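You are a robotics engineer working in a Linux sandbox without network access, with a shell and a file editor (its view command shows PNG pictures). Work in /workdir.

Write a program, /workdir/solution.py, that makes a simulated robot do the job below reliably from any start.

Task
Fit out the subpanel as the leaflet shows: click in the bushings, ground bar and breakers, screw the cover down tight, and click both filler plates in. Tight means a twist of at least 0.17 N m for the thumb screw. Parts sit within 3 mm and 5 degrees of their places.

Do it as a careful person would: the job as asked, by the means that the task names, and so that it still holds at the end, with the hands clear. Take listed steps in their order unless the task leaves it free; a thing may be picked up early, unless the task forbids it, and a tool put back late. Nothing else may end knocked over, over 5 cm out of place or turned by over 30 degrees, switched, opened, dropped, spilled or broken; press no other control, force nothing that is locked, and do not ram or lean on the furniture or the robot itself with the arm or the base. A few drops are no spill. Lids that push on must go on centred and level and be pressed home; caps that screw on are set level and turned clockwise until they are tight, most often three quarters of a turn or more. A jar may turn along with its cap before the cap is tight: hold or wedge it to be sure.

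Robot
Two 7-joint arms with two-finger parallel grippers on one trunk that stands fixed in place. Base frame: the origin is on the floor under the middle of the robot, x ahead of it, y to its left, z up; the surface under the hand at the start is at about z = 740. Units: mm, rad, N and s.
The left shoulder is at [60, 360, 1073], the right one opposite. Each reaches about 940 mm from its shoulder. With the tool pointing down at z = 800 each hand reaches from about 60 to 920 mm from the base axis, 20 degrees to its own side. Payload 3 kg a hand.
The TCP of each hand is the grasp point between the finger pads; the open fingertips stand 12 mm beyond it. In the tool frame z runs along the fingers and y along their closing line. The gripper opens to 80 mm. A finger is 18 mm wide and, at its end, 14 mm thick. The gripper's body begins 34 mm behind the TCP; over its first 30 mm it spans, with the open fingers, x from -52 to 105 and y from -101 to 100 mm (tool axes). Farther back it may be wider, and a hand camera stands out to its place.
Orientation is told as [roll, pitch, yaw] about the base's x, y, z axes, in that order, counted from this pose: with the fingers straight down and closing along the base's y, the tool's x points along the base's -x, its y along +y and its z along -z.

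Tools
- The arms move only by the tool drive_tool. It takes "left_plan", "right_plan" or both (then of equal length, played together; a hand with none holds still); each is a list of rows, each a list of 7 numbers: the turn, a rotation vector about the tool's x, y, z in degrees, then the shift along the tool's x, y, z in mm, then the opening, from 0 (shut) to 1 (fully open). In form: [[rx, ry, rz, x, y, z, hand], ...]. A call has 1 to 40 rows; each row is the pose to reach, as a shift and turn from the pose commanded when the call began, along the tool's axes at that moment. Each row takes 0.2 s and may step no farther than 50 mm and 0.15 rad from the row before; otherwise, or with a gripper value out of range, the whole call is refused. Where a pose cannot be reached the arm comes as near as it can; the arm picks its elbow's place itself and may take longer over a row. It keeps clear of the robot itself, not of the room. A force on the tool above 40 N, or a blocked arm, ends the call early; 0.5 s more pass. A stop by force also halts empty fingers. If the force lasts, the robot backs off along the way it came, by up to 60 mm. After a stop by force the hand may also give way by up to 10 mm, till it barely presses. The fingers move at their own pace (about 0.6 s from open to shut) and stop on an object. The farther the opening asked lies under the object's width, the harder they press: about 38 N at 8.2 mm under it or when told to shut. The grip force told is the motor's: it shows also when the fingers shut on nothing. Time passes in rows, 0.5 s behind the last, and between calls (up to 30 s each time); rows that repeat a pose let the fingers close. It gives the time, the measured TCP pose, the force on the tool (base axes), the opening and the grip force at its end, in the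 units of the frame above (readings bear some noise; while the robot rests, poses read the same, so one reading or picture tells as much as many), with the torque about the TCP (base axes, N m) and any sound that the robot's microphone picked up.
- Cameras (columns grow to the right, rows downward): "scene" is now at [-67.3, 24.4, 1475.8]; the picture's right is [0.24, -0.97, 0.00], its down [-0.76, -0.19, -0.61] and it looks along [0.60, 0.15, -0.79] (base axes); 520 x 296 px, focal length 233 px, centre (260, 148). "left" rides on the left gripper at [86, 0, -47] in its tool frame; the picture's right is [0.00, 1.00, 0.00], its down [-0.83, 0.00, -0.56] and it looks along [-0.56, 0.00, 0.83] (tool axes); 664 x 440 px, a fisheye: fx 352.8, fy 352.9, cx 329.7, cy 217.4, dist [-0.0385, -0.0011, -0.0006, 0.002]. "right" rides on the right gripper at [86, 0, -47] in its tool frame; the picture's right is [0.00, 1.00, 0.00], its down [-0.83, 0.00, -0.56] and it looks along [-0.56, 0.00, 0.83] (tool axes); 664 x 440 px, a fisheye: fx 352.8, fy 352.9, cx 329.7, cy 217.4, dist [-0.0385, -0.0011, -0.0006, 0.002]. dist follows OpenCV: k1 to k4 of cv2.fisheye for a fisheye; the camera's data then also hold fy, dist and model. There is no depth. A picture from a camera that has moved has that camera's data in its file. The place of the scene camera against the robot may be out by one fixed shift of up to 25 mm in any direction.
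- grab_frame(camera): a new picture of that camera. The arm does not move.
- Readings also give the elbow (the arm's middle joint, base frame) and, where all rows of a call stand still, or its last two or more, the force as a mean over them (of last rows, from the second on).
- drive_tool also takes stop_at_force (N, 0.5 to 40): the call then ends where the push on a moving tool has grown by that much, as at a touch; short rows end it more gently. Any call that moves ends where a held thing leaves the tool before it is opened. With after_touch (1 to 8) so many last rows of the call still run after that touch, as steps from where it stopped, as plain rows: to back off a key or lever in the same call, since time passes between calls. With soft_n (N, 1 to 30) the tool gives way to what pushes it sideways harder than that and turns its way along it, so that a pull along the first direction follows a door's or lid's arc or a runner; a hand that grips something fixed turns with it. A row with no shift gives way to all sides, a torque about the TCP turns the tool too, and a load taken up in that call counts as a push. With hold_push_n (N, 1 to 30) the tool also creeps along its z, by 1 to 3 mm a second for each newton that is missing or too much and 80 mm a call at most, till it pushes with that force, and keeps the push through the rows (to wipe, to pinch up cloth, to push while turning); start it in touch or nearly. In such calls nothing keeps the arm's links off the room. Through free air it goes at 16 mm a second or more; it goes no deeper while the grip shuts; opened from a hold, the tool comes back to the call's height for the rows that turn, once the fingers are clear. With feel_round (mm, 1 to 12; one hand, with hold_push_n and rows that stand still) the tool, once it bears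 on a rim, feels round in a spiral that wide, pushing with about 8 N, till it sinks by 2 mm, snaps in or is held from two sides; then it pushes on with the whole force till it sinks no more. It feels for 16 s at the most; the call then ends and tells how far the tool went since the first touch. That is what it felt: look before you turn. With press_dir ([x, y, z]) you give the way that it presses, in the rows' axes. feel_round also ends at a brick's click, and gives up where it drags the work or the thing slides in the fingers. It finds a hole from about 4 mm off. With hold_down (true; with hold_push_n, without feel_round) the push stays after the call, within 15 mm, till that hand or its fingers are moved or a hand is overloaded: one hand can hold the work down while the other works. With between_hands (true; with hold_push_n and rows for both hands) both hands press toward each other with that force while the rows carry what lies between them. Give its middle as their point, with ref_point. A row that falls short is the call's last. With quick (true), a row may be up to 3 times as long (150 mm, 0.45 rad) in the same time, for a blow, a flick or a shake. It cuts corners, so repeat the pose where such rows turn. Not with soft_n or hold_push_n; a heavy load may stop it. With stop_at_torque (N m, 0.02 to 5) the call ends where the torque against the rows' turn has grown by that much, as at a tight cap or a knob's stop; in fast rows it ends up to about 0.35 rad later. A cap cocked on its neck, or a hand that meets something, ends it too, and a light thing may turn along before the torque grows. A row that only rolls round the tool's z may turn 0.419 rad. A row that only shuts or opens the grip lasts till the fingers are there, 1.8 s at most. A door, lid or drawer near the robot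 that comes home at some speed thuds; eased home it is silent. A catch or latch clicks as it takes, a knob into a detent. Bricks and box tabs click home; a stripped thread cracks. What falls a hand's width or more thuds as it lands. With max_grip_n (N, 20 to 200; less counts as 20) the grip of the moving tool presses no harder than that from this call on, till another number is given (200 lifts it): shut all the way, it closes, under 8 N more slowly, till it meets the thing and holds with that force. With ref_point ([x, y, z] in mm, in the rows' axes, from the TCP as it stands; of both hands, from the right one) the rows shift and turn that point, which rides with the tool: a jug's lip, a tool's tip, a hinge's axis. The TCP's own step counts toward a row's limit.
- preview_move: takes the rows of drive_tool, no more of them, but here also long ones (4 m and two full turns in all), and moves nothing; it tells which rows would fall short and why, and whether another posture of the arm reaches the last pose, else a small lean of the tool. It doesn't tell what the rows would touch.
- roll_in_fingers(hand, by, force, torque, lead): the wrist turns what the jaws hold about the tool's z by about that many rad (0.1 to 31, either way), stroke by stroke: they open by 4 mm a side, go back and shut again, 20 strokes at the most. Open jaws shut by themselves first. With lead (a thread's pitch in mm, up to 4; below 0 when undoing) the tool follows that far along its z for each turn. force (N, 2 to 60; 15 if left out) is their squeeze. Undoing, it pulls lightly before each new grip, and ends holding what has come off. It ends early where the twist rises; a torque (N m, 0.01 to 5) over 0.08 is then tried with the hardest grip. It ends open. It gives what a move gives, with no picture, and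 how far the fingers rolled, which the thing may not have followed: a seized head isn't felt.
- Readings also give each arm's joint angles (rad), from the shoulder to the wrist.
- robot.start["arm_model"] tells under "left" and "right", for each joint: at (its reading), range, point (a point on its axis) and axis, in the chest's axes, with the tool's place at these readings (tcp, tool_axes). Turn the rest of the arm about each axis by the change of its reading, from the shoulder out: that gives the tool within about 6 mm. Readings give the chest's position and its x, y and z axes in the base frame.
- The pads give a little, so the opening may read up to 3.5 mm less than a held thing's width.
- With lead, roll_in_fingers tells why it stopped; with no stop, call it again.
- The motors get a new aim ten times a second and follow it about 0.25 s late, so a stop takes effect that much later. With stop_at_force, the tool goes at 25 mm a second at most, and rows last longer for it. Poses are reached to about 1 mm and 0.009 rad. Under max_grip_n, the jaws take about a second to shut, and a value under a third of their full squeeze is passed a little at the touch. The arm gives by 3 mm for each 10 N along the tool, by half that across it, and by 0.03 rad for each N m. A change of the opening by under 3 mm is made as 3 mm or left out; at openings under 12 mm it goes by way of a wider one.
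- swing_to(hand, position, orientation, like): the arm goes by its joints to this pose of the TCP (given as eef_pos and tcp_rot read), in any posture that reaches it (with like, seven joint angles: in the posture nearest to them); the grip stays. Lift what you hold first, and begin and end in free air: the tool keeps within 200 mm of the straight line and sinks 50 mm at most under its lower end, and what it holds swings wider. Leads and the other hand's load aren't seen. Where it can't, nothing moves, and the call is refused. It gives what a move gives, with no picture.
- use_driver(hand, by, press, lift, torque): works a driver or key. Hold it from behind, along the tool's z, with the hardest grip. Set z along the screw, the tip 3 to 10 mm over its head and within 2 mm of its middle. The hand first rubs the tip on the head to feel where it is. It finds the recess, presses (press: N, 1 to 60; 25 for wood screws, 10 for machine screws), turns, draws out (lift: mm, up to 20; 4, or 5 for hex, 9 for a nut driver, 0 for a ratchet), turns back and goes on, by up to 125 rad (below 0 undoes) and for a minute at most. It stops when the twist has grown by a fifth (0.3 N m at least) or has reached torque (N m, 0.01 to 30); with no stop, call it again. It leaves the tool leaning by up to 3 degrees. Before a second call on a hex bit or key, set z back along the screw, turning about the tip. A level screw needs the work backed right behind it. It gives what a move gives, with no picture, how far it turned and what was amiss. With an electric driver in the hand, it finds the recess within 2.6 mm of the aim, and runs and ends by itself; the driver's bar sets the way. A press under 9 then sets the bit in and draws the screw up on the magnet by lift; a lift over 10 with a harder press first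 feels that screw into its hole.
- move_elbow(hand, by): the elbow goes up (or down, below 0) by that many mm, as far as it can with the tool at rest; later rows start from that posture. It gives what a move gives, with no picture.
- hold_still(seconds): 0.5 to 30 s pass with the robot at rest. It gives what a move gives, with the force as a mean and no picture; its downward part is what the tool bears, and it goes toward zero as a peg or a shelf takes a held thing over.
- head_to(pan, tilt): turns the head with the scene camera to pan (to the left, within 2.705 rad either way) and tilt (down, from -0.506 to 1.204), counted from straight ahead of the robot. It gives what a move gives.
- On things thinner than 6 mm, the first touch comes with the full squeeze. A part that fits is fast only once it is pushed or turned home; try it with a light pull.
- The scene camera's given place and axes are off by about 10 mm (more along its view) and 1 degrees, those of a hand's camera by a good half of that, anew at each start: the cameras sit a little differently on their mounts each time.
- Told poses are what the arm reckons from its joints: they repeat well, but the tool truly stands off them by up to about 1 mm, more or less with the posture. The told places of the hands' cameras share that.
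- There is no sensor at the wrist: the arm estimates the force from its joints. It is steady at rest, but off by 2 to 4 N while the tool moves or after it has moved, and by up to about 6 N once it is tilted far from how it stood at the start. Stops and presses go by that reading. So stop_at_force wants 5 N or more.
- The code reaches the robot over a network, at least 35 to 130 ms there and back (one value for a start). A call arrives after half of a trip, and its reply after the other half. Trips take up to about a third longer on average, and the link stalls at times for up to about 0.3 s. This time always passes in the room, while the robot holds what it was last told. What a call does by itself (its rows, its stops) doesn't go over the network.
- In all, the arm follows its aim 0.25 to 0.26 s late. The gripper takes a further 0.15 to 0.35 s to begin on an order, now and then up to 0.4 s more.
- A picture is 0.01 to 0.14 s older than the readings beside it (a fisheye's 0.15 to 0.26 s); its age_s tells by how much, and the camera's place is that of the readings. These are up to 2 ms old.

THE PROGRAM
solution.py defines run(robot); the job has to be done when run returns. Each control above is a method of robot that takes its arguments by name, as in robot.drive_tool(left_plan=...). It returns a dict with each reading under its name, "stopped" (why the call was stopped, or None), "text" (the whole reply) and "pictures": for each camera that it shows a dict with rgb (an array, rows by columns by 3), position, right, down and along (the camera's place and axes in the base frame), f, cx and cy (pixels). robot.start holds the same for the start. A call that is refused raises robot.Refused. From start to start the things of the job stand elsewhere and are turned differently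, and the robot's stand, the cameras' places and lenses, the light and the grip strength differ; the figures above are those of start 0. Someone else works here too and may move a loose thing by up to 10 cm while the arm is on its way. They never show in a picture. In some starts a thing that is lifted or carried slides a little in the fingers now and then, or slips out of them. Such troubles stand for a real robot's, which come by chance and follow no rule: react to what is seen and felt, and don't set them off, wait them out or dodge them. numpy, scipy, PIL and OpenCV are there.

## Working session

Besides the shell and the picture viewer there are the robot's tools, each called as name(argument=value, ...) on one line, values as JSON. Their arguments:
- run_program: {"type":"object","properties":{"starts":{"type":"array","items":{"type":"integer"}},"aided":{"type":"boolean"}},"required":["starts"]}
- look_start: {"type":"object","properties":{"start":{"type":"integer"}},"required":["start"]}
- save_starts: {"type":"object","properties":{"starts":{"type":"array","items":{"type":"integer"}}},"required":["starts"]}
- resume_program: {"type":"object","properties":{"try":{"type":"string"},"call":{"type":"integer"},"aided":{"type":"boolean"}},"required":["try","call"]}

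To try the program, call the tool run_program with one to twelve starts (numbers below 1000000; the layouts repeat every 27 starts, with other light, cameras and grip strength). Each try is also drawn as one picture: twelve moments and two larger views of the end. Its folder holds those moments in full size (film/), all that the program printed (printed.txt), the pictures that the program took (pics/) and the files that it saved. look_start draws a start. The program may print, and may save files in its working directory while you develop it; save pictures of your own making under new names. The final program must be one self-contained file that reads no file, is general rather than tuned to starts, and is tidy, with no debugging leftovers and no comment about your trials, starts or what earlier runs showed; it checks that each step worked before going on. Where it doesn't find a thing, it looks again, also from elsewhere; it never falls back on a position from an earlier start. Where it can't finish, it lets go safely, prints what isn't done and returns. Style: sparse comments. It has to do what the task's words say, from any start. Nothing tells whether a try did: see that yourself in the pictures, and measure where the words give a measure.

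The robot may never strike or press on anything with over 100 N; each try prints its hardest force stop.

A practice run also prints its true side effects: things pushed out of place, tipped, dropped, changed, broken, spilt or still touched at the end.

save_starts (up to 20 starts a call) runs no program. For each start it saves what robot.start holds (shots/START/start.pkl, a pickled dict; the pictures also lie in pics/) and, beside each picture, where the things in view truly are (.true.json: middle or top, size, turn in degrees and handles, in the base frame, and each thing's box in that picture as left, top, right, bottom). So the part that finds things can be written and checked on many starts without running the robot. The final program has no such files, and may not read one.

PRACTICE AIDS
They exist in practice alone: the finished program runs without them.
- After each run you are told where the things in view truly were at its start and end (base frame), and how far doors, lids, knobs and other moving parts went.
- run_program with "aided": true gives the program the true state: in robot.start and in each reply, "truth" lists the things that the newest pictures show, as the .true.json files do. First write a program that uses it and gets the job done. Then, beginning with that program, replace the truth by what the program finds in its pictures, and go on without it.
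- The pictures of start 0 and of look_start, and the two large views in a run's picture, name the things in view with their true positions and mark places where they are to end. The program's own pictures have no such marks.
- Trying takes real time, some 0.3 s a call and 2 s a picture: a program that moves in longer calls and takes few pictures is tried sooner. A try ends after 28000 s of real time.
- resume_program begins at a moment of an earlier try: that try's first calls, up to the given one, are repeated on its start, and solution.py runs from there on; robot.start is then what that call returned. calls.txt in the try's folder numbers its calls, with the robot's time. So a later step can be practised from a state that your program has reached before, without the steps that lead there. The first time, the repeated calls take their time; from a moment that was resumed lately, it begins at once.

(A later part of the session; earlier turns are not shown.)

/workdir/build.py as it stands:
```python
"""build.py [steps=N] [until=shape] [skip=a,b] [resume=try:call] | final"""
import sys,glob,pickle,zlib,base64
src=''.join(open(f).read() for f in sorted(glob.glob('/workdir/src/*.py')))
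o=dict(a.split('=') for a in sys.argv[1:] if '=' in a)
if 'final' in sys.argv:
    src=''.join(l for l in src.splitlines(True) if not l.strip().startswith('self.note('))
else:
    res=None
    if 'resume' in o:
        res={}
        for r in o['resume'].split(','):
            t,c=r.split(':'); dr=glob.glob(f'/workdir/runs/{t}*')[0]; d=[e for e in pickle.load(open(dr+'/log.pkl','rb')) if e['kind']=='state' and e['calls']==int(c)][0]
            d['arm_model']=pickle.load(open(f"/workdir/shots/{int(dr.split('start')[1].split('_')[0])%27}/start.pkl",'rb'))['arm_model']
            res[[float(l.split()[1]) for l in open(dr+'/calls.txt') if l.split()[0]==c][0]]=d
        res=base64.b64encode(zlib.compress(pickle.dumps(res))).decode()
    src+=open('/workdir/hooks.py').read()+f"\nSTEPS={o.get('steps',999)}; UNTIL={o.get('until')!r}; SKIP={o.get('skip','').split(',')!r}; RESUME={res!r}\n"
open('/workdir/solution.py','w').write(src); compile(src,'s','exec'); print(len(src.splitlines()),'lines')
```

```bash
cd /workdir; sed -n 1,330p src/g_job.py
```

```text
# ---------------------------------------------------------------- the job

def view_pose(x, y, height, heading, slant):
    """The tool pose that has the hand's camera at this place, looking that far off the vertical."""
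    return (shift(x, y, TABLE_Z + height) @ turn(Z, heading * DEG) @ turn(Y, (34.2 - slant) * DEG) @ pose(DOWN)
            @ shift(-CAMERA[:3, 3]))


CALIBRATION = {
    side: [(370 - 86 * np.cos(a * DEG), y - 86 * np.sin(a * DEG), 167, a, 34.2) for a in (-90, 0, 90, 180)]
    + [(370 + 50 * np.cos(a * DEG), y + 50 * np.sin(a * DEG), 240, a, 0) for a in (135, 45, -45, -135)]
    for side, y in (("left", 100), ("right", 30))}
OVERVIEW = {
    "left": [(570, 100, 330, -90, 5), (780, 80, 410, 180, 5), (820, 300, 410, 180, 0), (800, 520, 400, 180, 10),
             (600, 330, 330, 90, 10), (600, 620, 330, -90, 10), (330, 560, 330, 0, 20), (330, 320, 330, 0, 25)],
    "right": [(330, -80, 330, 30, 20), (570, -100, 330, 90, 10), (790, -90, 410, 180, 5), (850, -280, 410, 180, -5),
              (830, -500, 400, 180, 10), (600, -330, 330, -90, 5), (600, -580, 330, 90, 20), (330, -320, 330, 0, 25),
              (330, -560, 330, 20, 20)],
}
IN_THE_PADS = [1, 3, 5]     # a held thing can only turn about the closing line and slide along the pads


# How each part goes in: the height over its seat at which it is still free, the height under which it has
# entered, the places to try in the box's frame, and how far to feel round from each.
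Entry = collections.namedtuple("Entry", "free entered offsets spiral")
ENTRIES = {
    BUSHING: Entry(12, 3.8, [(0, 0), (0, -2)], 4),
    BAR: Entry(15, 6.5, [(0, 0), (1.4, 0), (-1.4, 0), (0, -1.5), (2.8, -0.7), (-2.8, -0.7),
                         (1.4, -1.5), (-1.4, -1.5)], 0),
    NARROW: Entry(18, 3.0, [(1.2, 0), (2.5, 0)], 3),
    WIDE: Entry(18, 3.0, [(0.8, 0), (2.5, 0)], 3),
    COVER: Entry(18, 2.0, [(0, 0), (-1, 1), (-1, -1)], 3),
    SCREW: Entry(15, 4.0, [(0, 0), (1, 1)], 4),
    FILLER: Entry(12, 3.0, [(0, 0), (1, 0)], 3),
}
# Where fingertips press each part home, and their gap. On a breaker one finger bears, clear of its controls.
TOPS = {
    BUSHING: (shift(0, 0, 23) @ turn(Z, np.pi / 2), 0),
    BAR: (shift(0, 2, 16) @ turn(Z, np.pi / 2), 0),
    NARROW: (shift(0, 9, 55.5), 31),
    WIDE: (shift(0, 9, 55.5), 31),
    FILLER: (shift(0, 0, 22.3), 0),
}
PATIENCE = 40       # steps in which one more part has to be fitted; troubles and searches count for more


class Job:
    def __init__(self, robot):
        self.robot, self.scene, self.groups, self.ear = robot, Scene(), seats(), Ear()
        self.arms = [Arm(robot, side, self.ear) for side in ("left", "right")]
        self.mishaps = (Trouble, robot.Refused, ValueError)
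        self.attempt = None     # the stop that is being tried
        self.banned = []        # sides and tool poses that have led to trouble
        self.unsure = []        # places to look at again
        self.dropped_over = None    # a seat into which a part may have fallen
        self.searches = 0
        self.bearing = 0.0      # from which to begin the next look round a place
        self.given_up = 0       # catches that would not take again

    def filled(self):
        return [seat for group in self.groups for seat in group if seat.done]

    def other(self, arm):
        return next(a for a in self.arms if a is not arm)

    def planner(self):
        return Planner(self.scene, self.arms, next((a.thing for a in self.arms if a.thing), None), banned=self.banned)

    # ------------------------------------------------------------ getting about

    def swing(self, arm, T, q):
        """Takes an arm to a pose and posture; where a swing is refused, it goes a part of the way straight."""
        tool_at = arm.kinematics.tool_at
        for attempt in range(7):
            way = self.planner().way(arm, q)
            if way is None:
                break
            if arm.thing and attempt == 0:
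                way = way[-1:] if arm.carry(way) else []
                self.note("carry", None, None, len(way), arm.T)
            try:
                for via in way:
                    arm.swing(T if via is way[-1] else tool_at(via), via)
            except self.robot.Refused:
                part = tool_at(arm.q + (via - arm.q) * min(1, 0.4 / np.abs(via - arm.q).max()))
                if not arm.go(part, 25) or apart(arm.T, part)[0] > 25:
                    break
            if close(arm.T, T, 12, 0.1):
                return
        raise Trouble(f"the {arm.side} arm finds no clear way")

    def park(self, arm):
        T = shift(300, 680 * arm.sign, 1080) @ pose(DOWN)
        if apart(arm.T, T)[0] > 30:
            self.swing(arm, T, arm.kinematics.solve(T)[0][0])

    def travel(self, arm, T, q):
        if not close(arm.T, T, 3, 0.03):
            for each in self.arms:
                if each.T[2, 3] < TABLE_Z + 125:
                    self.clear_off(each)
            self.park(self.other(arm))
            self.swing(arm, T, q)

    def approach(self, stop):
        self.attempt = stop
        self.travel(stop.arm, stop.before, stop.q)

    def clear_off(self, arm):
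        """Lifts a hand, with whatever it holds, well over the work."""
        height = np.clip(TABLE_Z + 170 - arm.T[2, 3], 0, HOVER)
        if height > 5 and self.draw_back(arm, min(25, height) * Z):
            arm.rise(height - min(25, height), 25)

    def draw_back(self, arm, way):
        """Takes the hand off the work, edging toward the box's middle if it catches there."""
        goal, inward = shift(way) @ arm.T, unit((self.scene.box.middle - arm.T[:3, 3]) * (1, 1, 0))
        for k in range(4):
            if arm.go(shift(2 * k * inward) @ goal, 6, stop_at_force=12 + 4 * k):
                return True
            arm.go(shift(2 * inward - Z) @ arm.T)
        return False

    # ------------------------------------------------------------ looking

    def pictures_from(self, arm, places):
        views = []
        for T, q in places:
            try:
                self.travel(arm, T, q)
            except Trouble:
                continue
            views.append(arm.look())
        return views

    def survey(self):
        """Pictures of the whole table; the first round also shows how the cameras sit."""
        views = []
        for arm in self.arms:
            fresh = not arm.mount.any()
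            poses = np.array([view_pose(*place) for place in CALIBRATION[arm.side] * fresh + OVERVIEW[arm.side]])
            postures, found = arm.kinematics.solve(poses)
            mine = self.pictures_from(arm, zip(poses[found], postures[found]))
            if fresh:
                arm.calibrate(mine)
            views += mine
        if not self.scene.box and not self.scene.find_large(views):
            raise Trouble("the box or its cover is not to be seen")
        self.scene.find_parts(views)
        for place in self.scene.doubtful(views)[:6] + self.scene.suspects[:4] + [self.scene.box.middle]:
            if self.scene.lacking():
                self.look_round(place)

    def views_round(self, target):
        planner, views = Planner(self.scene, self.arms), []
        self.bearing += 0.5
        for arm in sorted(self.arms, key=lambda a: -a.sign * (target[1] - 20)):
            for radius, height in ((100, 270), (200, 330)):
                for a in self.bearing + np.arange(5) * 0.4 * np.pi:
                    eye = target + (radius * np.cos(a), radius * np.sin(a), height)
                    found = len(views) < 5 and planner.viewpoint(arm, eye, target)
                    views += self.pictures_from(arm, [found] if found else [])
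            if len(views) >= 3:
                break
        return views

    def look_round(self, place):
        """Looks at a place from several sides and brings the scene up to date there."""
        views = self.views_round(np.r_[place[:2], TABLE_Z])
        if views:
            self.scene.find_parts(views, place)
        self.note("look", None, None, self.scene.lacking(), shift(place))

    def search(self):
        self.searches += 1
        self.survey()

    # ------------------------------------------------------------ handling

    def grip(self, thing, stop, goal):
        arm = stop.arm
        error = inv(arm.T) @ goal
        arm.set_fingers(0)
        if not arm.holds(stop.width):
            self.note("miss", None, None, arm.gap, error)
            arm.set_fingers(stop.opening)
            raise Trouble(f"the {arm.side} hand did not get hold of the {thing.name}")
        slid = np.zeros(6)
        slid[IN_THE_PADS] = np.r_[rotvec(error), error[:3, 3]][IN_THE_PADS]
        arm.thing, arm.hold, arm.width, arm.dangling = thing, twist(slid) @ stop.hold, stop.width, False

    def release(self, arm, opening):
        arm.thing.T = arm.T @ arm.hold
        arm.thing = None
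        arm.set_fingers(opening)

    def go_down_to(self, thing, stop):
        """Brings the fingers down beside a thing, by a last look from over it. Returns the tool's pose, or
        None if the look calls for a new plan."""
        arm, planned, name = stop.arm, thing.T, thing.name
        self.approach(stop)
        arm.opening = stop.opening
        arm.go(stop.before)
        seen = self.scene.confirm(thing, [arm.look()])
        if seen is False:
            raise Trouble(f"the {name} is not where it was")
        self.note("pick", thing, thing.T, thing.share, inv(planned) @ thing.T)
        upright_and_round = thing.shape.round and abs(planned[2, 2]) > 0.9 and thing.T[2, 2] * planned[2, 2] > 0
        goal = (shift((thing.T - planned)[:3, 3]) if upright_and_round else thing.T @ inv(planned)) @ stop.T
        if thing.name != name or not close(goal, stop.T, 3.5, 0.08):
            return None
        arm.go(raised(goal, 85), 25)
        if not arm.lower(goal) and (stop.end is None or apart(arm.T, goal)[0] > 6):
            self.note("met", None, None, arm.force, inv(goal) @ arm.T)
            raise Trouble(f"the {arm.side} hand met something on its way to the {name}")
        return goal

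    def pick(self, thing, stop):
        goal = self.go_down_to(thing, stop)
        if goal is None:
            return False
        self.scene.loose.remove(thing)
        self.grip(thing, stop, goal)
        stop.arm.rise(15, 5)
        stop.arm.rise(HOVER - 15, 25)
        if stop.arm.stopped:
            raise Trouble(f"the {thing.name} caught on something")
        return True

    def push(self, thing, stop):
        arm, way = stop.arm, (stop.end - stop.T)[:3, 3]
        if self.go_down_to(thing, stop) is None:
            return
        self.unsure.append(thing.middle + way)
        self.scene.loose.remove(thing)
        if arm.stopped:
            arm.rise(1.5)
        arm.go(shift(way) @ arm.T, 5, stop_at_force=10)
        self.note("pushed", None, None, arm.stopped, inv(stop.end) @ arm.T)
        arm.go(shift(-4 * unit(way)) @ arm.T)
        self.clear_off(arm)

    def put_down(self, stop):
        arm, thing = stop.arm, stop.arm.thing
        self.approach(stop)
        if arm.T[2, 3] > stop.T[2, 3] + 85:
            arm.go(raised(stop.T, 85), 25)
        if arm.T[2, 3] > stop.T[2, 3] + 14 and not arm.lower(raised(stop.T, 14)):
            if arm.T[2, 3] > stop.T[2, 3] + 30 and not arm.dangling or not arm.stopped:
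                raise Trouble(f"the {thing.name} met something on its way down")
        else:
            arm.rise(-16, 1.5, stop_at_force=5)
        self.note("down", None, None, arm.T[2, 3] - stop.T[2, 3], inv(stop.T) @ arm.T)
        self.release(arm, stop.opening)
        thing.T = thing.shape.settled(stop.T @ stop.hold, TABLE_Z)
        self.scene.loose.append(thing)
        if arm.T[2, 3] > stop.T[2, 3] + 5:
            self.unsure.append(thing.middle)
        arm.rise(30, 8)
        arm.rise(HOVER - 30)

    def pass_over(self, give, take):
        giver, taker, thing = give.arm, take.arm, give.arm.thing
        self.attempt = give
        self.travel(giver, give.T, give.q)
        giver.settle(give.T)
        self.swing(taker, take.before, take.q)
        taker.opening = take.opening
        goal = giver.T @ giver.hold @ inv(take.hold)
        try:
            taker.settle(goal @ shift(0, 0, -45))
            if not taker.lower(goal):
                raise Trouble("the hands met in passing")
            self.grip(thing, take, goal)
        except Trouble:
            taker.go(take.before, 15)
            self.park(taker)
            raise
        self.release(giver, give.opening)
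        giver.step(shift(0, 0, -25), 8)
        giver.step(shift(0, 0, -75))
        self.park(giver)
        taker.step(shift(0, 0, -30), 10)

    # ------------------------------------------------------------ fitting

    def enter(self, arm, goal):
        """Feels the held part into its seat. Those that are gripped deep enough are clicked in at once."""
        shape, axes = arm.thing.shape, self.scene.box.T[:3, :2]
        entry = ENTRIES[shape]
        beside = shift(axes @ (3 if shape in (NARROW, WIDE) else 0, 0)) @ goal
        arm.go(raised(beside, 80), 25)
        if not arm.lower(raised(beside, entry.free + 4)) and arm.T[2, 3] - goal[2, 3] > entry.free + 12:
            return False
        for offset in entry.offsets:
            arm.settle(shift(*(axes @ offset)[:2], max(entry.free, arm.T[2, 3] - goal[2, 3] - 2)) @ goal)
            arm.feel(arm.T[2, 3] - goal[2, 3] + 4)
            self.note("feel", arm.thing, None, arm.T[2, 3] - goal[2, 3], shift((arm.T - goal)[:3, 3] @ self.scene.box.T[:3, :3]))
            for _ in range(2 * bool(entry.spiral)):
                if arm.T[2, 3] - goal[2, 3] > entry.entered and not self.ear.clicked:
                    arm.feel_round(entry.spiral)
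                    self.note("round", arm.thing, None, arm.T[2, 3] - goal[2, 3], shift((arm.T - goal)[:3, 3] @ self.scene.box.T[:3, :3]))
            height = arm.T[2, 3] - goal[2, 3]
            if shape in (NARROW, WIDE, FILLER):
                if height < 13 and self.press(arm) and arm.T[2, 3] - goal[2, 3] < 10:
                    return True
            elif height < entry.entered:
                return shape is not SCREW or height > -0.6
            arm.go(raised(arm.T, max(goal[2, 3] + entry.free - arm.T[2, 3], 0) + 5), 5)
        return False

    def press(self, arm):
        """Pushes down, harder and harder, till something clicks. Returns whether it did."""
        for force in (12, 20, 28, 36):
            arm.rise(-force / 2.2 - 3, 1.5, stop_at_force=force)
            self.note("press", None, None, (force, self.ear.clicked), arm.T)
            if self.ear.clicked:
                break
        return self.ear.clicked

    def install(self, stop):
        arm, thing, seat = stop.arm, stop.arm.thing, stop.seat
        self.approach(stop)
        self.ear.clicked = False
        try:
            if not self.enter(arm, stop.T):
                raise Trouble(f"the {thing.name} does not go into {seat.place}")
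        except Lost:
```

```bash
cd /workdir; sed -n 331,600p src/g_job.py
```

```text
            self.dropped_over = seat
            raise
        arm.rise(1.5)
        self.release(arm, stop.width + (3.5 if seat.shape is BUSHING else 6))
        felt = (thing.T - self.scene.box.T @ seat.home)[:3, 3] * (1, 1, 0) * (seat.shape is SCREW)
        thing.T = shift(felt) @ self.scene.box.T @ seat.home
        seat.tries, seat.thing, seat.done = 0, thing, self.ear.clicked and seat.shape in (NARROW, WIDE, FILLER, BUSHING)
        self.scene.fitted.append(thing)
        self.draw_back(arm, -30 * arm.T[:3, 2] if seat.shape is BAR else 30 * Z)
        if seat.done or seat.shape in (BAR, SCREW):
            self.clear_off(arm)

    def touch(self, T, gap=0):
        """Lets the fingertips down on a place, closing along its y. Returns the arm and the height it feels."""
        stop = self.planner().above(np.array([T @ from_above(0, flip=flip) for flip in (0, 1)]))
        if not stop:
            raise Trouble("no hand reaches a part to press it")
        arm = stop.arm
        if np.abs(stop.q - arm.q).max() > 0.7 or np.linalg.norm((arm.T - stop.T)[:2, 3]) > 25:
            for each in self.arms:
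                self.clear_off(each)
            self.approach(stop)
        arm.go(raised(stop.T, 50), 25)
        arm.set_fingers(gap)
        self.ear.clicked = False
        if arm.lower(raised(stop.T, 12)):
            arm.feel(18)
        self.note("touch", None, None, arm.T[2, 3] - stop.T[2, 3], arm.T)
        return arm, arm.T[2, 3] - stop.T[2, 3]

    def press_home(self, seat):
        """Presses on a part in its seat. Returns whether it clicked, or else lies as low as it should."""
        place, gap = TOPS[seat.shape]
        arm, height = self.touch(seat.thing.T @ place, gap)
        top = arm.T[2, 3] - height
        if -3 < height < 9:
            self.press(arm)
        home = abs(arm.T[2, 3] - top) < (3 if self.ear.clicked or seat.done else 1)
        self.draw_back(arm, 25 * Z)
        self.clear_off(arm)
        return home

    def lies_flat(self, seat):
        for x, y in ((-120, -75), (-120, 75), (120, 75), (120, -75)):
            arm, height = self.touch(seat.thing.T @ shift(x, y, 10))
            self.clear_off(arm)
            if abs(height) > 3:
                return False
        return True

    def straddle(self, thing, poses, opening, rolling=False):
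        """Lets open fingers down round a fitted thing, in one of these poses. Returns the arm."""
        stop = self.planner().above(thing.T @ np.array(poses), rolling)
        if not stop:
            raise Trouble(f"no hand reaches the {thing.name}")
        arm = stop.arm
        self.approach(stop)
        arm.opening = opening
        arm.go(raised(stop.T, 45), 25)
        arm.settle(raised(stop.T, 22))
        if not arm.lower(stop.T):
            self.clear_off(arm)
            raise Trouble(f"the fingers met the {thing.name}")
        return arm

    def centre_cover(self):
        """Slides the cover to the ends of its play and halfway back; off centre, it would make the filler
        plates bear on the last breaker."""
        cover = next(seat.thing for seat in self.filled() if seat.shape is COVER)
        arm = self.straddle(cover, [T for T, _ in FITTING[COVER]], 23)
        arm.set_fingers(0)
        for way, back in ((-cover.T[:3, 1], 0.55), (-cover.T[:3, 0], 0.8)):
            for _ in range(2):
                arm.go(shift(5 * way) @ arm.T, 0.5, stop_at_force=6)
                self.note("end", None, None, arm.stopped is not None, inv(cover.T) @ arm.T @ pose(DOWN))
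            end = arm.T[:3, 3] @ way
            for _ in range(14):
                if end - arm.T[:3, 3] @ way < back:
                    arm.go(shift(-0.3 * way) @ arm.T)
            self.note("middle", None, None, arm.force @ cover.T[:3, :3], inv(cover.T) @ arm.T @ pose(DOWN))
        arm.set_fingers(23)
        self.draw_back(arm, 25 * Z)
        self.clear_off(arm)

    def screw_down(self, seat):
        """Turns a screw that stands in its hole till it is tight. Returns whether it is."""
        if not any(each.shape is SCREW for each in self.filled()):
            self.centre_cover()
        arm = self.straddle(seat.thing, SCREW.alike @ from_above(27), 38, rolling=True)
        for _ in range(4):
            arm.read(self.robot.roll_in_fingers(hand=arm.side, by=20, torque=0.22, lead=1.0))
            if arm.stopped:
                break
        tight = "torque" in (arm.stopped or "")
        self.note("roll", None, None, arm.stopped, arm.T)
        arm.set_fingers(0)
        tight &= arm.holds(24)
        arm.send([turn(Z, 0.03 * k) for k in range(1, 16)], stop_at_torque=0.35)
        self.note("twist", None, None, (arm.stopped, arm.gap, [l for l in arm.text.splitlines() if arm.side + "_wrist_torque" in l]), arm.T)
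        arm.set_fingers(38)
        self.clear_off(arm)
        return tight

    def adopt_fallen(self, group):
        """Counts a part as set in if it is seen in a free seat, or fell over one and is seen nowhere else."""
        for seat in group:
            shape, home = seat.shape, self.scene.box.T @ seat.home
            hidden = seat is self.dropped_over and seat.name in self.scene.lacking()
            there = [t for t in self.scene.loose if t.name == seat.name and (
                hidden and t.share <= 0.5 or any(close(t.T @ spin, home, 8, 0.25) for spin in shape.alike))]
            if (there or hidden) and not seat.thing and not seat.tries:
                self.scene.loose = [t for t in self.scene.loose if t not in there]
                seat.thing = Thing(shape, home, colour_in(seat.name))
                self.scene.fitted.append(seat.thing)
                self.note("adopt", None, None, (seat.place, hidden, len(there)), home)
        self.dropped_over = None

    def finish(self, seat):
        """Makes a part fast that has been set into its seat; one that won't is loose again."""
        seat.done = {SCREW: self.screw_down, COVER: self.lies_flat}.get(seat.shape, self.press_home)(seat)
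        seat.tries = 0 if seat.done else seat.tries + 1
        if seat.tries > 1:
            thing, seat.thing = seat.thing, None
            self.scene.fitted.remove(thing)
            self.unsure.append(thing.middle)
        if not seat.done:
            raise Trouble(f"the {seat.name} is not fast in {seat.place}")

    def unlatched(self):
        """How many of the parts that click in are not held by their catches just now."""
        return sum(seat.shape in TOPS for seat in self.filled()) - self.ear.caught - self.given_up

    def press_again(self):
        """Presses the parts in reach, beginning where a catch has let go, till every catch holds again."""
        covered = any(seat.shape is COVER for seat in self.filled())
        in_reach = [seat for seat in self.filled()
                    if seat.shape in (NARROW, WIDE, FILLER) or seat.shape in TOPS and not covered]
        waiting, heard = [], self.ear.last_pop
        for _ in range(3 * len(in_reach) + 6):
            if self.unlatched() <= 0:
                return
            if not waiting or heard is not self.ear.last_pop:
                heard = self.ear.last_pop
                place = self.scene.fitted[-1].middle if heard is None else heard
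                waiting = sorted(in_reach, key=lambda seat: np.linalg.norm((seat.thing.middle - place)[:2]))
            self.finish(waiting.pop(0))
        self.given_up += max(self.unlatched(), 0)

    # ------------------------------------------------------------ the order of work

    def advance(self, group):
        """Takes one part a step on its way into one of a group's free seats."""
        for banned, margin in ((self.banned, 1.0), (self.banned, 0.4), ([], 1.0), ([], 0.4)):
            choice = choose(self.scene, self.arms, group, banned, margin)
            if choice:
                self.banned = banned
                break
        else:
            self.unsure += [t.middle for t in self.scene.loose if t.name == group[0].name][:1]
            raise Trouble(f"no hand can get at a {group[0].name}")
        thing, stop, hindered = choice
        arm = stop.arm
        self.unsure.append(thing.middle)
        picked = self.pick(thing, stop) if stop.end is None else self.push(thing, stop)
        self.unsure.pop(0)
        if not picked:
            return
        planner = self.planner()
        if hindered:
            stop = planner.to_table(arm, arm.hold, arm.width, away=hindered.middle)
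        else:
            stop = planner.onward(arm, arm.hold, arm.width, group)
        if isinstance(stop, tuple):
            self.pass_over(*stop)
            arm = self.other(arm)
            stop = planner.onward(arm, arm.hold, arm.width, group, passed=True)
        if not stop:
            raise Trouble(f"there is nowhere to take the {thing.name}")
        (self.install if stop.seat else self.put_down)(stop)

    def mend(self):
        """Empties the hands and looks again wherever things may have moved."""
        for arm in self.arms:
            if arm.thing:
                stop = self.planner().nearest_place(arm)
                if not stop or stop.before is not arm.T:
                    self.clear_off(arm)
                stop = stop or self.planner().to_table(arm, arm.hold, arm.width)
                if not stop:
                    raise Trouble(f"there is nowhere to set the {arm.thing.name} down")
                self.put_down(stop)
                self.scene.loose.pop()
                self.unsure.append(stop.T[:3, 3])
        while self.unsure:
            for arm in self.arms:
                self.clear_off(arm)
            place = self.unsure[-1]
            self.unsure = [p for p in self.unsure if np.linalg.norm((p - place)[:2]) > 70]
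            self.look_round(place)

    def step(self):
        """Does the next thing that the job needs. Returns False when there is nothing left to do."""
        self.attempt = None
        self.mend()
        group = next(([s for s in group if not s.done] for group in self.groups if not all(s.done for s in group)), [])
        if not self.scene.box:
            self.survey()
            return True
        self.adopt_fallen(group)
        started = [seat for seat in group if seat.thing]
        if started:
            self.finish(started[0])
        elif self.unlatched() > 0:
            self.press_again()
        elif not group:
            return False
        elif group[0].name in self.scene.lacking() and (
                self.searches < 2 or all(t.name != group[0].name for t in self.scene.loose)):
            self.search()
        else:
            self.advance(group)
        return True

    def run(self):
        best, patience = 0, PATIENCE
        while patience > 0:
            try:
                searches = self.searches
                if not self.step():
                    break
                patience -= 1 + 7 * (self.searches - searches)
            except Lost as lost:
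                print(lost)
                lost.arm.take_stock()
                self.unsure.append(lost.arm.T[:3, 3])
                patience -= 1
            except self.mishaps as trouble:
                print(trouble)
                if self.attempt:
                    self.banned = self.banned[-9:] + [(self.attempt.arm.side, self.attempt.T)]
                patience -= 3
            if len(self.filled()) > best:
                best, patience, self.searches, self.banned = best + 1, PATIENCE, 0, []
        self.withdraw()
        for seat in itertools.chain(*self.groups):
            if not seat.done:
                print(f"not done: {seat.name} in {seat.place}")
        if self.unlatched() + self.given_up > 0:
            print("not done: a part has come out of its catch and did not click back in")

    def withdraw(self):
        """Lets go of everything and takes the hands clear."""
        self.unsure = []
        for arm in self.arms * 2:
            try:
                if arm.thing:
                    self.mend()
                self.clear_off(arm)
                self.park(arm)
            except Lost:
                arm.thing = None
            except self.mishaps as trouble:
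                print(trouble)


def run(robot):
    Job(robot).run()
```

```bash
cd /workdir; cat exps/stress.py; cat hooks.py; cat /tmp/c4.py | head -50; diff keep/src_046/f_plan.py src/f_plan.py
```

```text
CHANCE = {'bushing': 0.65, 'ground bar': 0.6, 'double breaker': 0.25, 'breaker': 0.22, 'cover': 0.5, 'thumb screw': 0.55, 'filler plate': 0.6}
def main(job):
    rnd = np.random.default_rng(int(job.robot.start['left_eef_pos'][0] * 10) + SEED); install, search, step = Job.install, Job.search, Job.step
    count = collections.Counter(); last = {}
    def dropping(self, stop):
        arm, thing = stop.arm, stop.arm.thing; key = (thing.name, len(self.filled()))
        if count[key] >= 2 or rnd.random() > CHANCE[thing.shape.name] * (0.6 if count[key] else 1): return install(self, stop)
        count[key] += 1; kind = rnd.choice(['descent', 'hover', 'way'], p=WEIGHTS)
        if kind == 'way':
            way = self.planner().way(arm, stop.q)
            if way is None: return install(self, stop)
            self.park(self.other(arm))
            qs = np.vstack([np.linspace(a, b, int(np.abs(b - a).max() / 0.02) + 2) for a, b in itertools.pairwise([arm.q, *way])]); q = qs[rnd.integers(len(qs))]
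            self.swing(arm, arm.kinematics.tool_at(q), q)
        else:
            self.approach(stop); axes = self.scene.box.T[:3, :2]
            if kind == 'hover':
                a = rnd.uniform(0, 7); arm.go(shift(*(rnd.uniform(10, 45) * np.array([np.cos(a), np.sin(a), 0]))) @ arm.T, 25)
            else:
                arm.go(raised(shift(axes @ (3 * (thing.shape in (NARROW, WIDE)), 0)) @ stop.T, rnd.uniform(ENTRIES[thing.shape].free + 4, 100)), 20)
        print('DROP', kind, thing.name, apply(arm.T @ arm.hold, thing.shape.middle).round(), 'pics', STATE['pics'])
        LOG.append(dict(kind='drop', n=STATE['pics'], name=thing.name, shape=thing.shape.name, how=kind, place=arm.T[:3, 3].copy(), **dump(self)))
        arm.thing = None; arm.set_fingers(stop.width + 7); arm.read(self.robot.hold_still(seconds=0.6)); arm.set_fingers(0); arm.thing = thing
        last.update(call=STATE['calls'], steps=0, filled=len(self.filled()))
        raise Lost(arm)
    def stepping(self):
        if last and len(self.filled()) > last['filled']: last.clear()
        if last:
            last['steps'] += 1
            if last['steps'] > 12 or self.searches > 0 and self.scene.lacking():
                group = next(g for g in self.groups if not all(s.done for s in g)); seat = [s for s in group if not s.done][-1]
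                print('GIVE UP', seat.name, seat.place, 'pics', STATE['pics']); group.remove(seat); last.clear(); self.searches = 0; self.unsure = []
                NEEDED[seat.name] -= 1; self.groups = [g for g in self.groups if g]
                if seat.shape is COVER: return False
                alike = [t for t in self.scene.loose if t.name == seat.name]
                if len(alike) + sum(t.name == seat.name for t in self.scene.fitted) > NEEDED[seat.name]:
                    t = min(alike, key=lambda t: np.linalg.norm(t.middle - self.scene.box.middle)); self.scene.loose.remove(t); self.scene.fixed.with_things([t])
        return step(self)
    Job.install, Job.step = dropping, stepping
    job.run()


# ---- development hooks
import pickle, time, traceback, zlib, base64, os
np.set_printoptions(precision=1, suppress=True, linewidth=170)
QUIET = False; LOG = []; STATE = {'calls': 0, 'pics': 0, 'truth': [], 'time': 0}
class Proxy:
    def __init__(self, robot): self._r = robot; self.start = robot.start; self.Refused = robot.Refused
    def __getattr__(self, name):
        def call(**k):
            STATE['calls'] += 1
            try: r = getattr(self._r, name)(**k)
            except self._r.Refused as e:
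                STATE['calls'] -= 1; QUIET or print('   refused', name, str(e)[:60], k.get('hand'), np.array(k.get('position', [])), np.array(k.get('like', []))); raise
            STATE['time'] = r.get('time', STATE['time']); STATE['text'] = r['text']
            if name == 'grab_frame': STATE['truth'] = r.get('truth') or []
            for l in r['text'].splitlines():
                if 'heard' in l or 'out of reach' in l or 'stopped' in l and 'as much as was asked' not in l: print(f'      [{STATE["calls"]}] {name}', l.split('; the commanded')[0][:150], np.array(r[k['hand'] + '_eef_pos']) if 'hand' in k else '')
            return r
        return call
_look = Arm.look
def look(self):
    v = _look(self); STATE['pics'] += 1; STATE['view'] = v
    LOG.append(dict(kind='view', n=STATE['pics'], call=STATE['calls'], side=self.side, told=v.told.copy(), tool=v.tool, gap=v.gap, mount=self.mount, focal=v.focal, centre=v.centre, dist=v.dist, gains=self.gains, truth=STATE['truth']))
    return v
Arm.look = look
def pack(t): return (t.shape.name, t.T.copy(), t.colour, t.share)
def note(self, tag, thing, T, value, E):
    txt = f'   [{STATE["calls"]}|{STATE["pics"]}] {tag} {value if not isinstance(value, float) else round(value, 2)} '
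    txt += f'{E[:3, 3]} {rotvec(E) / DEG}' if tag not in ('press', 'touch', 'roll', 'twist') else f'{apply(inv(self.scene.box.T), E[:3, 3])}'
    if T is not None:
        LOG.append(dict(kind='fit', tag=tag, n=STATE['pics'], shape=thing.shape.name, T=T, before=thing.T.copy(), E=E, things=[pack(t) for t in self.scene.things if t is not thing]))
        if STATE['truth'] and tag != 'box':
            m = apply(T, thing.shape.middle); u = min(STATE['truth'], key=lambda u: np.linalg.norm(u['centre'] - m)); txt += f' truth-est {u["centre"] - m} tilt {u["tilt"]}'
    print(txt[:230] if tag not in ('roll', 'twist') else txt)
Job.note = note
def dump(job):
    sc = job.scene; names = [[s.place + s.name for s in g if not s.done] for g in job.groups]
    return dict(box=pack(sc.box), loose=[pack(t) for t in sc.loose], fitted=[pack(t) for t in sc.fitted], fixed=sc.fixed.heights.astype(np.float16), open=np.packbits(sc.open), groups=names,
                arms=[(a.mount, a.offset, a.opening, a.gains) for a in job.arms], calls=STATE['calls'])
def restore(job, d):
    SH = {s.name: s for s in PARTS + [BOX, COVER]}; mk = lambda p: Thing(SH[p[0]], p[1], p[2], p[3]); sc = job.scene
    sc.box, sc.loose, sc.fitted = mk(d['box']), [mk(p) for p in d['loose']], [mk(p) for p in d['fitted']]
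    sc.fixed = Relief(TABLE, d['fixed']); sc.open = np.unpackbits(d['open'])[:sc.open.size].reshape(TABLE.shape) > 0
    keep = sum(d['groups'], []); job.groups = [g for g in ([s for s in g if s.place + s.name in keep] for g in job.groups) if g]
    for a, (m, o, g, *w) in zip(job.arms, d['arms']): a.mount, a.offset, a.opening, a.gains = m, o, g, (w or [np.ones(3)])[0]
    STATE['calls'] = d['calls']
class Done(BaseException): pass
_advance = Job.advance
def advance(self, group):
    LOG.append(dict(kind='state', **dump(self)))
    STATE['steps'] = STATE.get('steps', 0) + 1
    if STATE['steps'] > STEPS or group[0].shape.name == UNTIL: raise Done
    print(f'== call {STATE["calls"]} t={STATE["time"]:.0f} wall={time.time() - STATE["t0"]:.0f}', group[0].name)
    _advance(self, group)
Job.advance = advance
def wrap(name):
    f = getattr(Job, name)
    def g(self, *a, **k):
        st = [s for s in a if isinstance(s, Stop)][-1]
        print(f'  {name}', a[0].name if name in ('pick', 'push') else '', st.arm.side, st.T[:3, 3].round(), 'tilt', int(np.arccos(np.clip(-st.T[2, 2], -1, 1)) / DEG), 'w', st.width, st.seat.place if st.seat else '' if st.end is None else (st.opening, (st.end - st.T)[:3, 3]))
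        return f(self, *a, **k)
    setattr(Job, name, g)
for n in ('pick', 'push', 'put_down', 'pass_over', 'install'): wrap(n)
def make_job(robot):
    STATE['t0'] = time.time(); d = None
    if RESUME and robot.start['time'] > 1:
        res = pickle.loads(zlib.decompress(base64.b64decode(RESUME))); d = res[min(res, key=lambda t: abs(t - robot.start['time']))]
        robot.start.setdefault('arm_model', d['arm_model'])
    job = Job(Proxy(robot))
    if d: restore(job, d)
    if SKIP: job.groups = [g for g in job.groups if g[0].shape.name not in SKIP]
    return job
def main(job): job.run()
def run(robot):
    job = make_job(robot)
    try: main(job)
    except Done: pass
    except Exception: traceback.print_exc(file=__import__('sys').stdout)
    print('END call', STATE['calls'], 't', STATE['time'], 'wall', round(time.time() - STATE['t0']), 'caught', job.ear.caught, 'MB', __import__('resource').getrusage(0).ru_maxrss // 1024)
    pickle.dump(LOG, open('log.pkl', 'wb'))

_print = print
def print(*a, **k):
    import io
    b = io.StringIO(); _print(*a, file=b); line = b.getvalue(); open('full.txt', 'a').write(line)
    if not line.startswith(('  ', '==')) or line.startswith('  File'): _print(f'{STATE["calls"]}', line, end='')
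exec(open('/tmp/ib.py').read().split("def cases(pattern")[0]); exec(open('/tmp/rests.py').read().split('\n',1)[1].split("if __name__")[0])
run='048_start168'; L=log(run); sc,arms,groups=scene_of([e for e in L if e['kind']=='state'][-3],run)
t=next(t for t in sc.loose if 'orange' in t.name); print(t.T.round(2),t.middle,sc.box.T[:3,3],[(u.name,u.middle.round()) for u in Planner(sc,arms,t).neighbours(130)])
for wo in ((),Planner(sc,arms,t).neighbours(130)):
  for m in (1,0.4):
    p=Planner(sc,arms,t,wo,(),m); picks=p.picks(t.T); print(len(wo),m,len(p.grips(t.T)[0]),len(picks),[(tilt(k.T),len(p.rests_for(k.hold,k.width,False))) for k in picks[:8]],p.push() is not None)
sc,arms,_,L=state('046_start157',-1); sc.fitted=[]; rng=np.random.default_rng(0)
for shape in (NARROW,WIDE):
    group=[g for g in seats() if g[0].shape is shape][-1]
    for a in (140,-140):
        for place in ((380,0),(500,-300),(780,-150)):
            t=Thing(shape,shape.settled(shift(*place,740)@turn(Z,rng.uniform(0,7))@turn(X,a*DEG),740),group[0].name.split()[0]); sc.loose=[t]; t0=time.time()
            print(shape.name,a,place,' '.join(chain(sc,arms,t,group)),f'{time.time()-t0:.0f}s',flush=True)
35a36
>           FILLER: [*FITTING[FILLER], (from_above(10.5, flip=0.5), 5)],
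47c48
<         lengthwise = shape.round and line is Z
---
>         lengthwise, on_a_rim = shape.round and line is Z, shape is FILLER and width > 40
54c55
<             if sides.sum(1).min() >= 6 - 2 * lengthwise and sides.sum() >= 20:
---
>             if sides.sum(1).min() >= 6 - 2 * lengthwise and sides.sum() >= (12 if on_a_rim else 20):
324,325c325,326
<         good = ((poses[:, 2, 2] < -0.15)
<                 & (np.abs(poses[:, 2, 1]) < (0.45 if not shape.round or abs(T[2, 2]) > 0.9 else 0.1)))
---
>         slant = (0.1 if shape.round and abs(T[2, 2]) < 0.9 else 0.45) / np.sqrt(self.margin)
>         good = (poses[:, 2, 2] < -0.15) & (np.abs(poses[:, 2, 1]) < slant)
529c530
<         for k, pick in enumerate(picks[:60]):
---
>         for k, pick in enumerate(picks[:120]):
```

```bash
cd /workdir; sed -n '/^def choose/,$p' src/f_plan.py; grep -n "def \|^class " src/f_plan.py
```

```text
def choose(scene, arms, seats, banned=(), margin=1.0):
    """The thing to handle next for these seats, its pick or push, and the thing it is to make room for, if any."""
    def clearing(things, goal):
        for thing in things:
            if thing not in seen and len(seen) < 12:
                other = Planner(scene, arms, thing, (), banned, margin)
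                pick = other.moving(other.picks(thing.T))
                if pick:
                    return thing, pick, goal
                queue.append((other, goal))
                seen.append(thing)

    planners = [Planner(scene, arms, t, (), banned, margin) for t in scene.loose if t.name == seats[0].name]
    direct = [(pick, p.thing) for p in planners for pick in [p.direct(p.thing.T, seats)] if pick]
    if direct:
        pick, thing = min(direct, key=lambda option: option[0].cost)
        return thing, pick, None
    for planner in planners:
        pick = planner.first_pick(seats)
        if pick:
            return planner.thing, pick, None
    queue, seen = [(p, p.thing) for p in planners], [p.thing for p in planners]
    for planner, goal in queue:
        remote = planner.remoteness(flat(planner.thing.middle)) > FAR - 20
        choice = clearing(planner.blockers(lambda p: p.picks(p.thing.T)) + planner.neighbours(45) * bool(remote), goal)
        push = not choice and planner.push()
        choice = choice or push and (planner.thing, push, None) or clearing(planner.blockers(Planner.push), goal)
        if choice:
            return choice
15:def finger_points(gap):
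19:def from_above(tips, x=0.0, y=0.0, flip=0):
41:def grasps(shape):
66:class Seat:
77:def seats():
95:class Stop:
109:def awkwardness(poses):
113:def in_chunks(order, size, most):
117:def hands_apart(A, gap_a, B, gap_b):
127:def arms_apart(arm, q, other, other_q):
129:    def balls(kinematics, postures):
138:def planar(places, spins):
145:class Field:
148:    def __init__(self, grid, mask):
153:    def deepest(self, places):
161:class Slide:
164:    def __init__(self, own, height, walls, centre):
168:    def follow(self, tips, ways, friction, support):
173:        def give(lever, normal, depth, drag):
195:class Planner:
198:    def __init__(self, scene, arms, thing=None, without=(), banned=(), margin=1.0):
204:    def reliefs(self):
208:    def crowding(self, poses, opening, own=None):
224:    def arm_room(self, arm, q):
231:    def reach(self, arm, poses, before=None):
251:    def hazards(self):
260:    def way(self, arm, goal):
267:        def room(q):
271:        def moved(q, way):
274:        def lifted(q, height):
277:        def postures(vias):
281:        def risk(vias):
284:        def split(a, b):
306:    def viewpoint(self, arm, eye, target):
319:    def grips(self, T, fitting=False):
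330:    def own_relief(self, T):
335:    def picks(self, T, fitting=False):
361:    def to_seat(self, arm, hold, width, seats):
380:    def direct(self, T, seats):
393:    def rests_for(self, hold, width, upright):
410:    def room(self):
417:    def spots(self):
425:    def to_table(self, arm, hold, width, upright=False, wanted=None, away=None):
449:    def nearest_place(self, arm):
468:    def above(self, poses, rolling=False):
474:    def takes(self, hold, width):
492:    def to_hand(self, arm, hold, width):
518:    def turning(self, picks):
525:    def passing(self, picks):
536:    def onward(self, arm, hold, width, seats, passed=False):
538:        def promising(T):
549:    def first_pick(self, seats):
560:    def moving(self, picks):
569:    def remoteness(self, places):
572:    def handy_places(self):
598:    def strokes(self, own, gap, height, count=400):
605:        def poses_of(rows):
627:    def best_stroke(self, options):
643:    def push(self):
650:        def where(place, spin):
683:    def neighbours(self, within):
685:        def distance(other):
690:    def blockers(self, works):
692:        def works_without(things):
704:def choose(scene, arms, seats, banned=(), margin=1.0):
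706:    def clearing(things, goal):
```

```bash
cd /workdir; sed -n 195,400p src/f_plan.py
```

```text
class Planner:
    """Finds grasps, places and ways for one thing among all the others."""

    def __init__(self, scene, arms, thing=None, without=(), banned=(), margin=1.0):
        self.scene, self.arms, self.thing, self.banned, self.margin = scene, arms, thing, banned, margin
        self.others = [t for t in scene.things if t is not thing and t not in without]
        self.wide = scene.fixed.on(COARSE).with_things(self.others).widened(22)

    def reliefs(self):
        relief = self.scene.fixed.on(FINE).with_things(self.others)
        return relief.widened(2 * self.margin), relief.widened(4 * self.margin), relief.widened(9)

    def crowding(self, poses, opening, own=None):
        """A cost for each tool pose that grows as the hand nears other things; infinite where it would touch."""
        tight, safe, roomy = self.reliefs
        cost, left = np.full(len(poses), np.inf), np.arange(len(poses))
        fingers = finger_points(round(opening))
        checks = [(safe, HAND_CORNERS, 3), (tight, fingers[::7], 1.8), (safe, HAND_POINTS[::9], 3),
                  (tight, fingers, 1.8), (safe, HAND_POINTS, 3)]
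        if own:
            checks[2:2] = [(own, finger_points(max(0, round(opening - 4))), 0.2), (own, fingers, 0.2),
                           (own, HAND_POINTS, 3)]
        for relief, points, least in checks:
            left = left[relief.under(poses[left], points) > least * self.margin]
        cost[left] = (np.clip(3 - roomy.under(poses[left], fingers[::2]), 0, 4) * 0.1
                      + np.clip(12 - roomy.under(poses[left], HAND_POINTS[::2]), 0, 12) * 0.06)
        return cost

    def arm_room(self, arm, q):
        centres, radii = arm.kinematics.balls(q)
        room = self.wide.clearance((centres[:, :, None] + radii[:, None, None] * BALL_POINTS).reshape(len(q), -1, 3))
        from_base = np.linalg.norm((centres[:, 3:] - arm.kinematics.points[0])[..., :2], axis=2).min(1) - 170
        from_other = np.linalg.norm((centres - arm.kinematics.points[0] * (1, -1, 1))[..., :2], axis=2) - radii - 170
        return np.min([room, from_base, from_other.min(1), centres[:, 3:, 0].min(1) - 110], axis=0)

    def reach(self, arm, poses, before=None):
        """Postures from which these tool poses are approached, and their costs; infinite if there is none."""
        before = raised(poses, HOVER) if before is None else before
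        kinematics, cost = arm.kinematics, np.full(len(poses), np.inf)
        q, ok = kinematics.solve(poses)
        for side, T in self.banned:
            if side == arm.side and len(poses):
                ok &= ((np.linalg.norm((poses - T)[:, :3, 3], axis=1) > 25)
                       | (np.linalg.norm(rotvec(inv(T) @ poses), axis=1) > 0.3))
        if ok.any():
            low = q[ok]
            q[ok], fine = kinematics.refine(before[ok], low)
            spare = np.minimum(*(np.minimum(p - kinematics.low, kinematics.high - p).min(1) for p in (low, q[ok])))
            fine &= (self.arm_room(arm, low) > 5) & (np.abs(q[ok] - low).max(1) < 0.9)
            cost[ok] = np.where(fine, 3 * np.clip(0.45 - spare, 0, 1) + np.abs(low[:, 2]) * 0.3
                                + 2 * np.clip(0.3 - np.abs(np.sin(low[:, 5])), 0, 1)
                                + 3 * np.clip(low[:, 3] - 2.6, 0, 1), np.inf)
        return q, cost

    def hazards(self):
        """How bad it is to drop a thing over each place: it may fall into the box, or bounce off the table."""
        box = Relief(TABLE).with_things([self.scene.box]).heights > 5
        cluttered = Relief(TABLE).with_things(self.others).heights > 0
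        beyond = ~self.scene.open | (TABLE.points(0)[..., 0] < 230)
        return 0.04 + sum(cv2.GaussianBlur(np.float32(weight * mask), (0, 0), spread, borderType=cv2.BORDER_REPLICATE)
                          for weight, mask, spread in ((1, grow(box, 12), 10), (1.5, beyond, 40),
                                                       (0.15, cluttered, 15)))

    def way(self, arm, goal):
        """A clear way from the arm's posture to another, as the postures to swing through, or None.
        A load is carried over bare table where that can be done."""
        kinematics, other = arm.kinematics, next(a for a in self.arms if a is not arm)
        points = [HAND_CORNERS, HAND_POINTS[::8], finger_points(round(arm.gap))[::12]]
        points = np.vstack(points + ([apply(arm.hold, arm.thing.shape.skin)] if arm.thing else []))

        def room(q):
            return np.min([self.wide.clearance(apply(kinematics.forward(q)[0], points)), self.arm_room(arm, q),
                           arms_apart(arm, q, other, other.q)[1] - 10], axis=0)

        def moved(q, way):
            return kinematics.refine(shift(way) @ kinematics.tool_at(q)[None], q[None], 12)[0][0]

        def lifted(q, height):
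            return moved(q, (-0.3 * height * (kinematics.tool_at(q)[0, 3] > 650), 0, height))

        def postures(vias):
            return np.vstack([np.linspace(a, b, int(np.abs(b - a).max() / 0.04) + 4)
                              for a, b in itertools.pairwise([arm.q, *vias, goal])])

        def risk(vias):
            return TABLE.read(self.hazards, kinematics.forward(postures(vias))[0][:, :3, 3]).sum()

        def split(a, b):
            p = kinematics.forward(np.linspace(a, b, 13))[0][:, :3, 3]
            bent = np.linalg.norm(p - np.linspace(p[0], p[-1], 13), axis=1).max()
            if bent < 110 and p[:, 2].min() > min(p[0, 2], p[-1, 2]) - 25:
                return [b]
            return split(a, (a + b) / 2) + split((a + b) / 2, b)

        least = min(15, room(np.array([arm.q, goal])).min() - 4)
        middle = (arm.q + goal) / 2
        options = itertools.chain(
            [[]], ([lifted(middle, h)] for h in (50, 120)),
            ([lifted(arm.q, h), lifted(goal, h)] for h in (60, 130, 220)),
            ([lifted(arm.q, 100), lifted(middle + RANDOM.normal(0, 0.3, 7), 150), lifted(goal, 100)]
             for _ in range(40)))
        if arm.thing and arm.thing.shape is not COVER and risk([]) > 4:
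            detours = [[moved(arm.q + (goal - arm.q) * k / count, RANDOM.normal((0, 0, 0), (110, 110, 15)))
                        for k in range(1, count)] for count in (2, 3) * 60]
            options = itertools.chain(sorted([[], *detours], key=risk)[:30], options)
        for vias in options:
            if room(postures(vias)).min() > least:
                return [q for a, b in itertools.pairwise([arm.q, *vias, goal]) for q in split(a, b)]

    def viewpoint(self, arm, eye, target):
        """A tool pose and posture that put the arm's camera at the eye and turn it to the target."""
        along = unit(target - eye)
        right = unit(np.cross(along, Y))
        camera = pose(np.c_[right, np.cross(along, right), along], eye)
        poses = np.array([camera @ turn(Z, roll * DEG) @ turn(X, nod * DEG) @ inv(CAMERA)
                          for roll in range(0, 360, 30) for nod in (0, 12)])
        q, cost = self.reach(arm, poses, poses)
        cost += 0.2 * np.abs(q - arm.q).sum(1) + 0.5 * awkwardness(poses)
        cost[self.wide.clearance(apply(poses, np.vstack([HAND_POINTS, finger_points(80)]))) < 25] = np.inf
        if np.isfinite(cost.min()):
            return poses[cost.argmin()], q[cost.argmin()]

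    def grips(self, T, fitting=False):
        """The tool poses that come at the thing from above, and their numbers among its grasps and turns."""
        shape = self.thing.shape
        local, _, _, kinds = grasps(shape)
        turns, index = np.divmod(np.arange(shape.symmetry * len(local)), len(local))
        poses = T @ shape.alike[turns] @ local[index]
        slant = (0.1 if shape.round and abs(T[2, 2]) < 0.9 else 0.45) / np.sqrt(self.margin)
        good = (poses[:, 2, 2] < -0.15) & (np.abs(poses[:, 2, 1]) < slant)
        good &= (kinds[index] < 0) | (not fitting or shape is SCREW)
        return poses[good], index[good], turns[good]

    def own_relief(self, T):
        shape, middle = self.thing.shape, apply(T, self.thing.shape.middle)
        own = Relief(Grid(middle - shape.radius - 10, middle + shape.radius + 10, 0.5)).with_things([Thing(shape, T)])
        return own.widened(1.5, 0)

    def picks(self, T, fitting=False):
        """Ways to take the thing up from a pose, the best first."""
        local, widths, costs, kinds = grasps(self.thing.shape)
        poses, index, turns = self.grips(T, fitting)
        cost, own = costs[index] + awkwardness(poses), self.own_relief(T)
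        near = np.array([arm.kinematics.may_reach(poses) for arm in self.arms])
        cost[~near.any(0)] = np.inf
        for width in np.unique(widths):
            some = np.flatnonzero(np.isfinite(cost) & (widths[index] == width))
            cost[some] += self.crowding(poses[some], width + PLAY, own)
        picks = []
        for arm, within in zip(self.arms, near):
            order = np.argsort(cost)[:np.isfinite(cost).sum()]
            order = order[within[order]][:4000]
            groups = kinds[index[order]] * 100 + turns[order]
            rank = np.array([np.sum(groups[:k] == group) for k, group in enumerate(groups)], int)
            for chosen in (order[rank == 0][:300], order[rank > 0][::-1][:300]):
                postures, strain = self.reach(arm, poses[chosen])
                strain += 0.001 * np.clip(-arm.sign * T[1, 3], 0, None)
                picks += [Stop(arm, poses[k], raised(poses[k], HOVER), q, cost[k] + extra, inv(local[index[k]]),
                               widths[index[k]], widths[index[k]] + PLAY)
                          for k, q, extra in zip(chosen, postures, strain) if np.isfinite(extra)]
                if np.isfinite(strain).sum() > 5:
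                    break
        return sorted(picks, key=lambda pick: pick.cost)

    def to_seat(self, arm, hold, width, seats):
        """The best way to bring the held thing into one of the seats, if its hold allows that."""
        shape = self.thing.shape
        if shape is not SCREW:
            spin = shape.alike if shape.round else [np.eye(4)]
            errors = [inv(T) @ S @ inv(hold) for T, w in FITTING[shape] for S in spin if abs(w - width) < 1]
            if not any(np.linalg.norm(rotvec(E)) < 0.09 and np.all(np.abs(E[:3, 3]) < (4, 3, 2.2)) for E in errors):
                return None
        options = [(seat, self.scene.box.T @ seat.home @ T @ inv(hold)) for seat in seats for T in seat.ways]
        poses = np.array([T for _, T in options])
        postures, cost = self.reach(arm, poses)
        cost += np.array([0.02 * k for seat in seats for k in range(len(seat.ways))]) * (shape is not SCREW)
        if shape is SCREW:
            cost += self.crowding(poses, width + PLAY) + 2 * awkwardness(poses)
        k = cost.argmin()
        if np.isfinite(cost[k]):
            return Stop(arm, poses[k], raised(poses[k], HOVER), postures[k], cost[k], hold, width, width + PLAY,
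                        options[k][0])

    def direct(self, T, seats):
        """A pick from this pose that goes straight into a seat."""
        best, known = None, {}
        for pick in self.picks(T, fitting=True):
            key = (pick.arm, pick.hold.round(1).tobytes())
            if best and pick.cost > best.cost or key not in known and len(known) > 30:
                break
            if key not in known:
                known[key] = self.to_seat(pick.arm, pick.hold, pick.width, seats)
            if known[key] and (not best or pick.cost + known[key].cost < best.cost):
                best = dataclasses.replace(pick, cost=pick.cost + known[key].cost)
        return best

    def rests_for(self, hold, width, upright):
        """The ways of resting in which a hand with this hold can set the thing down, each with a cost."""
        shape, found = self.thing.shape, []
        for k, rest in enumerate(shape.rests[:1] if upright else shape.rests):
            for T in rest @ (shape.alike if shape.symmetry > 1 and abs(rest[2, 2]) < 0.9 else shape.alike[:1]):
                T = shape.settled(T, 0)
                tool = T @ inv(hold)
                if abs(tool[2, 1]) < 0.2 and tool[2, 2] < -0.1:
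```

```bash
cd /workdir; export OMP_NUM_THREADS=1; python build.py; awk 'length>120 && $0 !~ /self.note\(/ {print FILENAME": "FNR": "length}' src/*.py; python -m pyflakes --version 2>&1 | head -1; (timeout 500 python /tmp/c4.py 2>&1 | tail -20)
```

```text
2886 lines
src/c_vision.py: 672: 121
python3.13: No module named pyflakes
[[ -0.01   0.82  -0.57 665.55]
 [  0.88   0.28   0.38 272.02]
 [  0.47  -0.5   -0.73 798.38]
 [  0.     0.     0.     1.  ]] [646.64 284.48 774.38] [591.06  80.49 740.  ] [('cover', array([589., 470., 759.]))]
0 1 0 0 [] False
0 0.4 10780 0 [] False
1 1 0 0 [] False
1 0.4 10780 0 [] False
breaker 140 (380, 0) 3l2w18>pass42>in 5s
breaker 140 (500, -300) 3r4w18>pass42>in 2s
breaker 140 (780, -150) 3r4w18>pass42>in 1s
breaker -140 (380, 0) 4l2w18>pass42>in 2s
breaker -140 (500, -300) 4r4w18>pass42>in 2s
breaker -140 (780, -150) 4r9w18>pass42>in 2s
double breaker 140 (380, 0) 3l2w37>pass42 0l0w42>in 3s
double breaker 140 (500, -300) 3r9w37>pass42>in 2s
double breaker 140 (780, -150) 3r12w37>pass42>in 1s
double breaker -140 (380, 0) 4r2w37>pass42>in 2s
double breaker -140 (500, -300) 4r4w37>pass42>in 2s
double breaker -140 (780, -150) 4r9w37>pass42>in 1s
```

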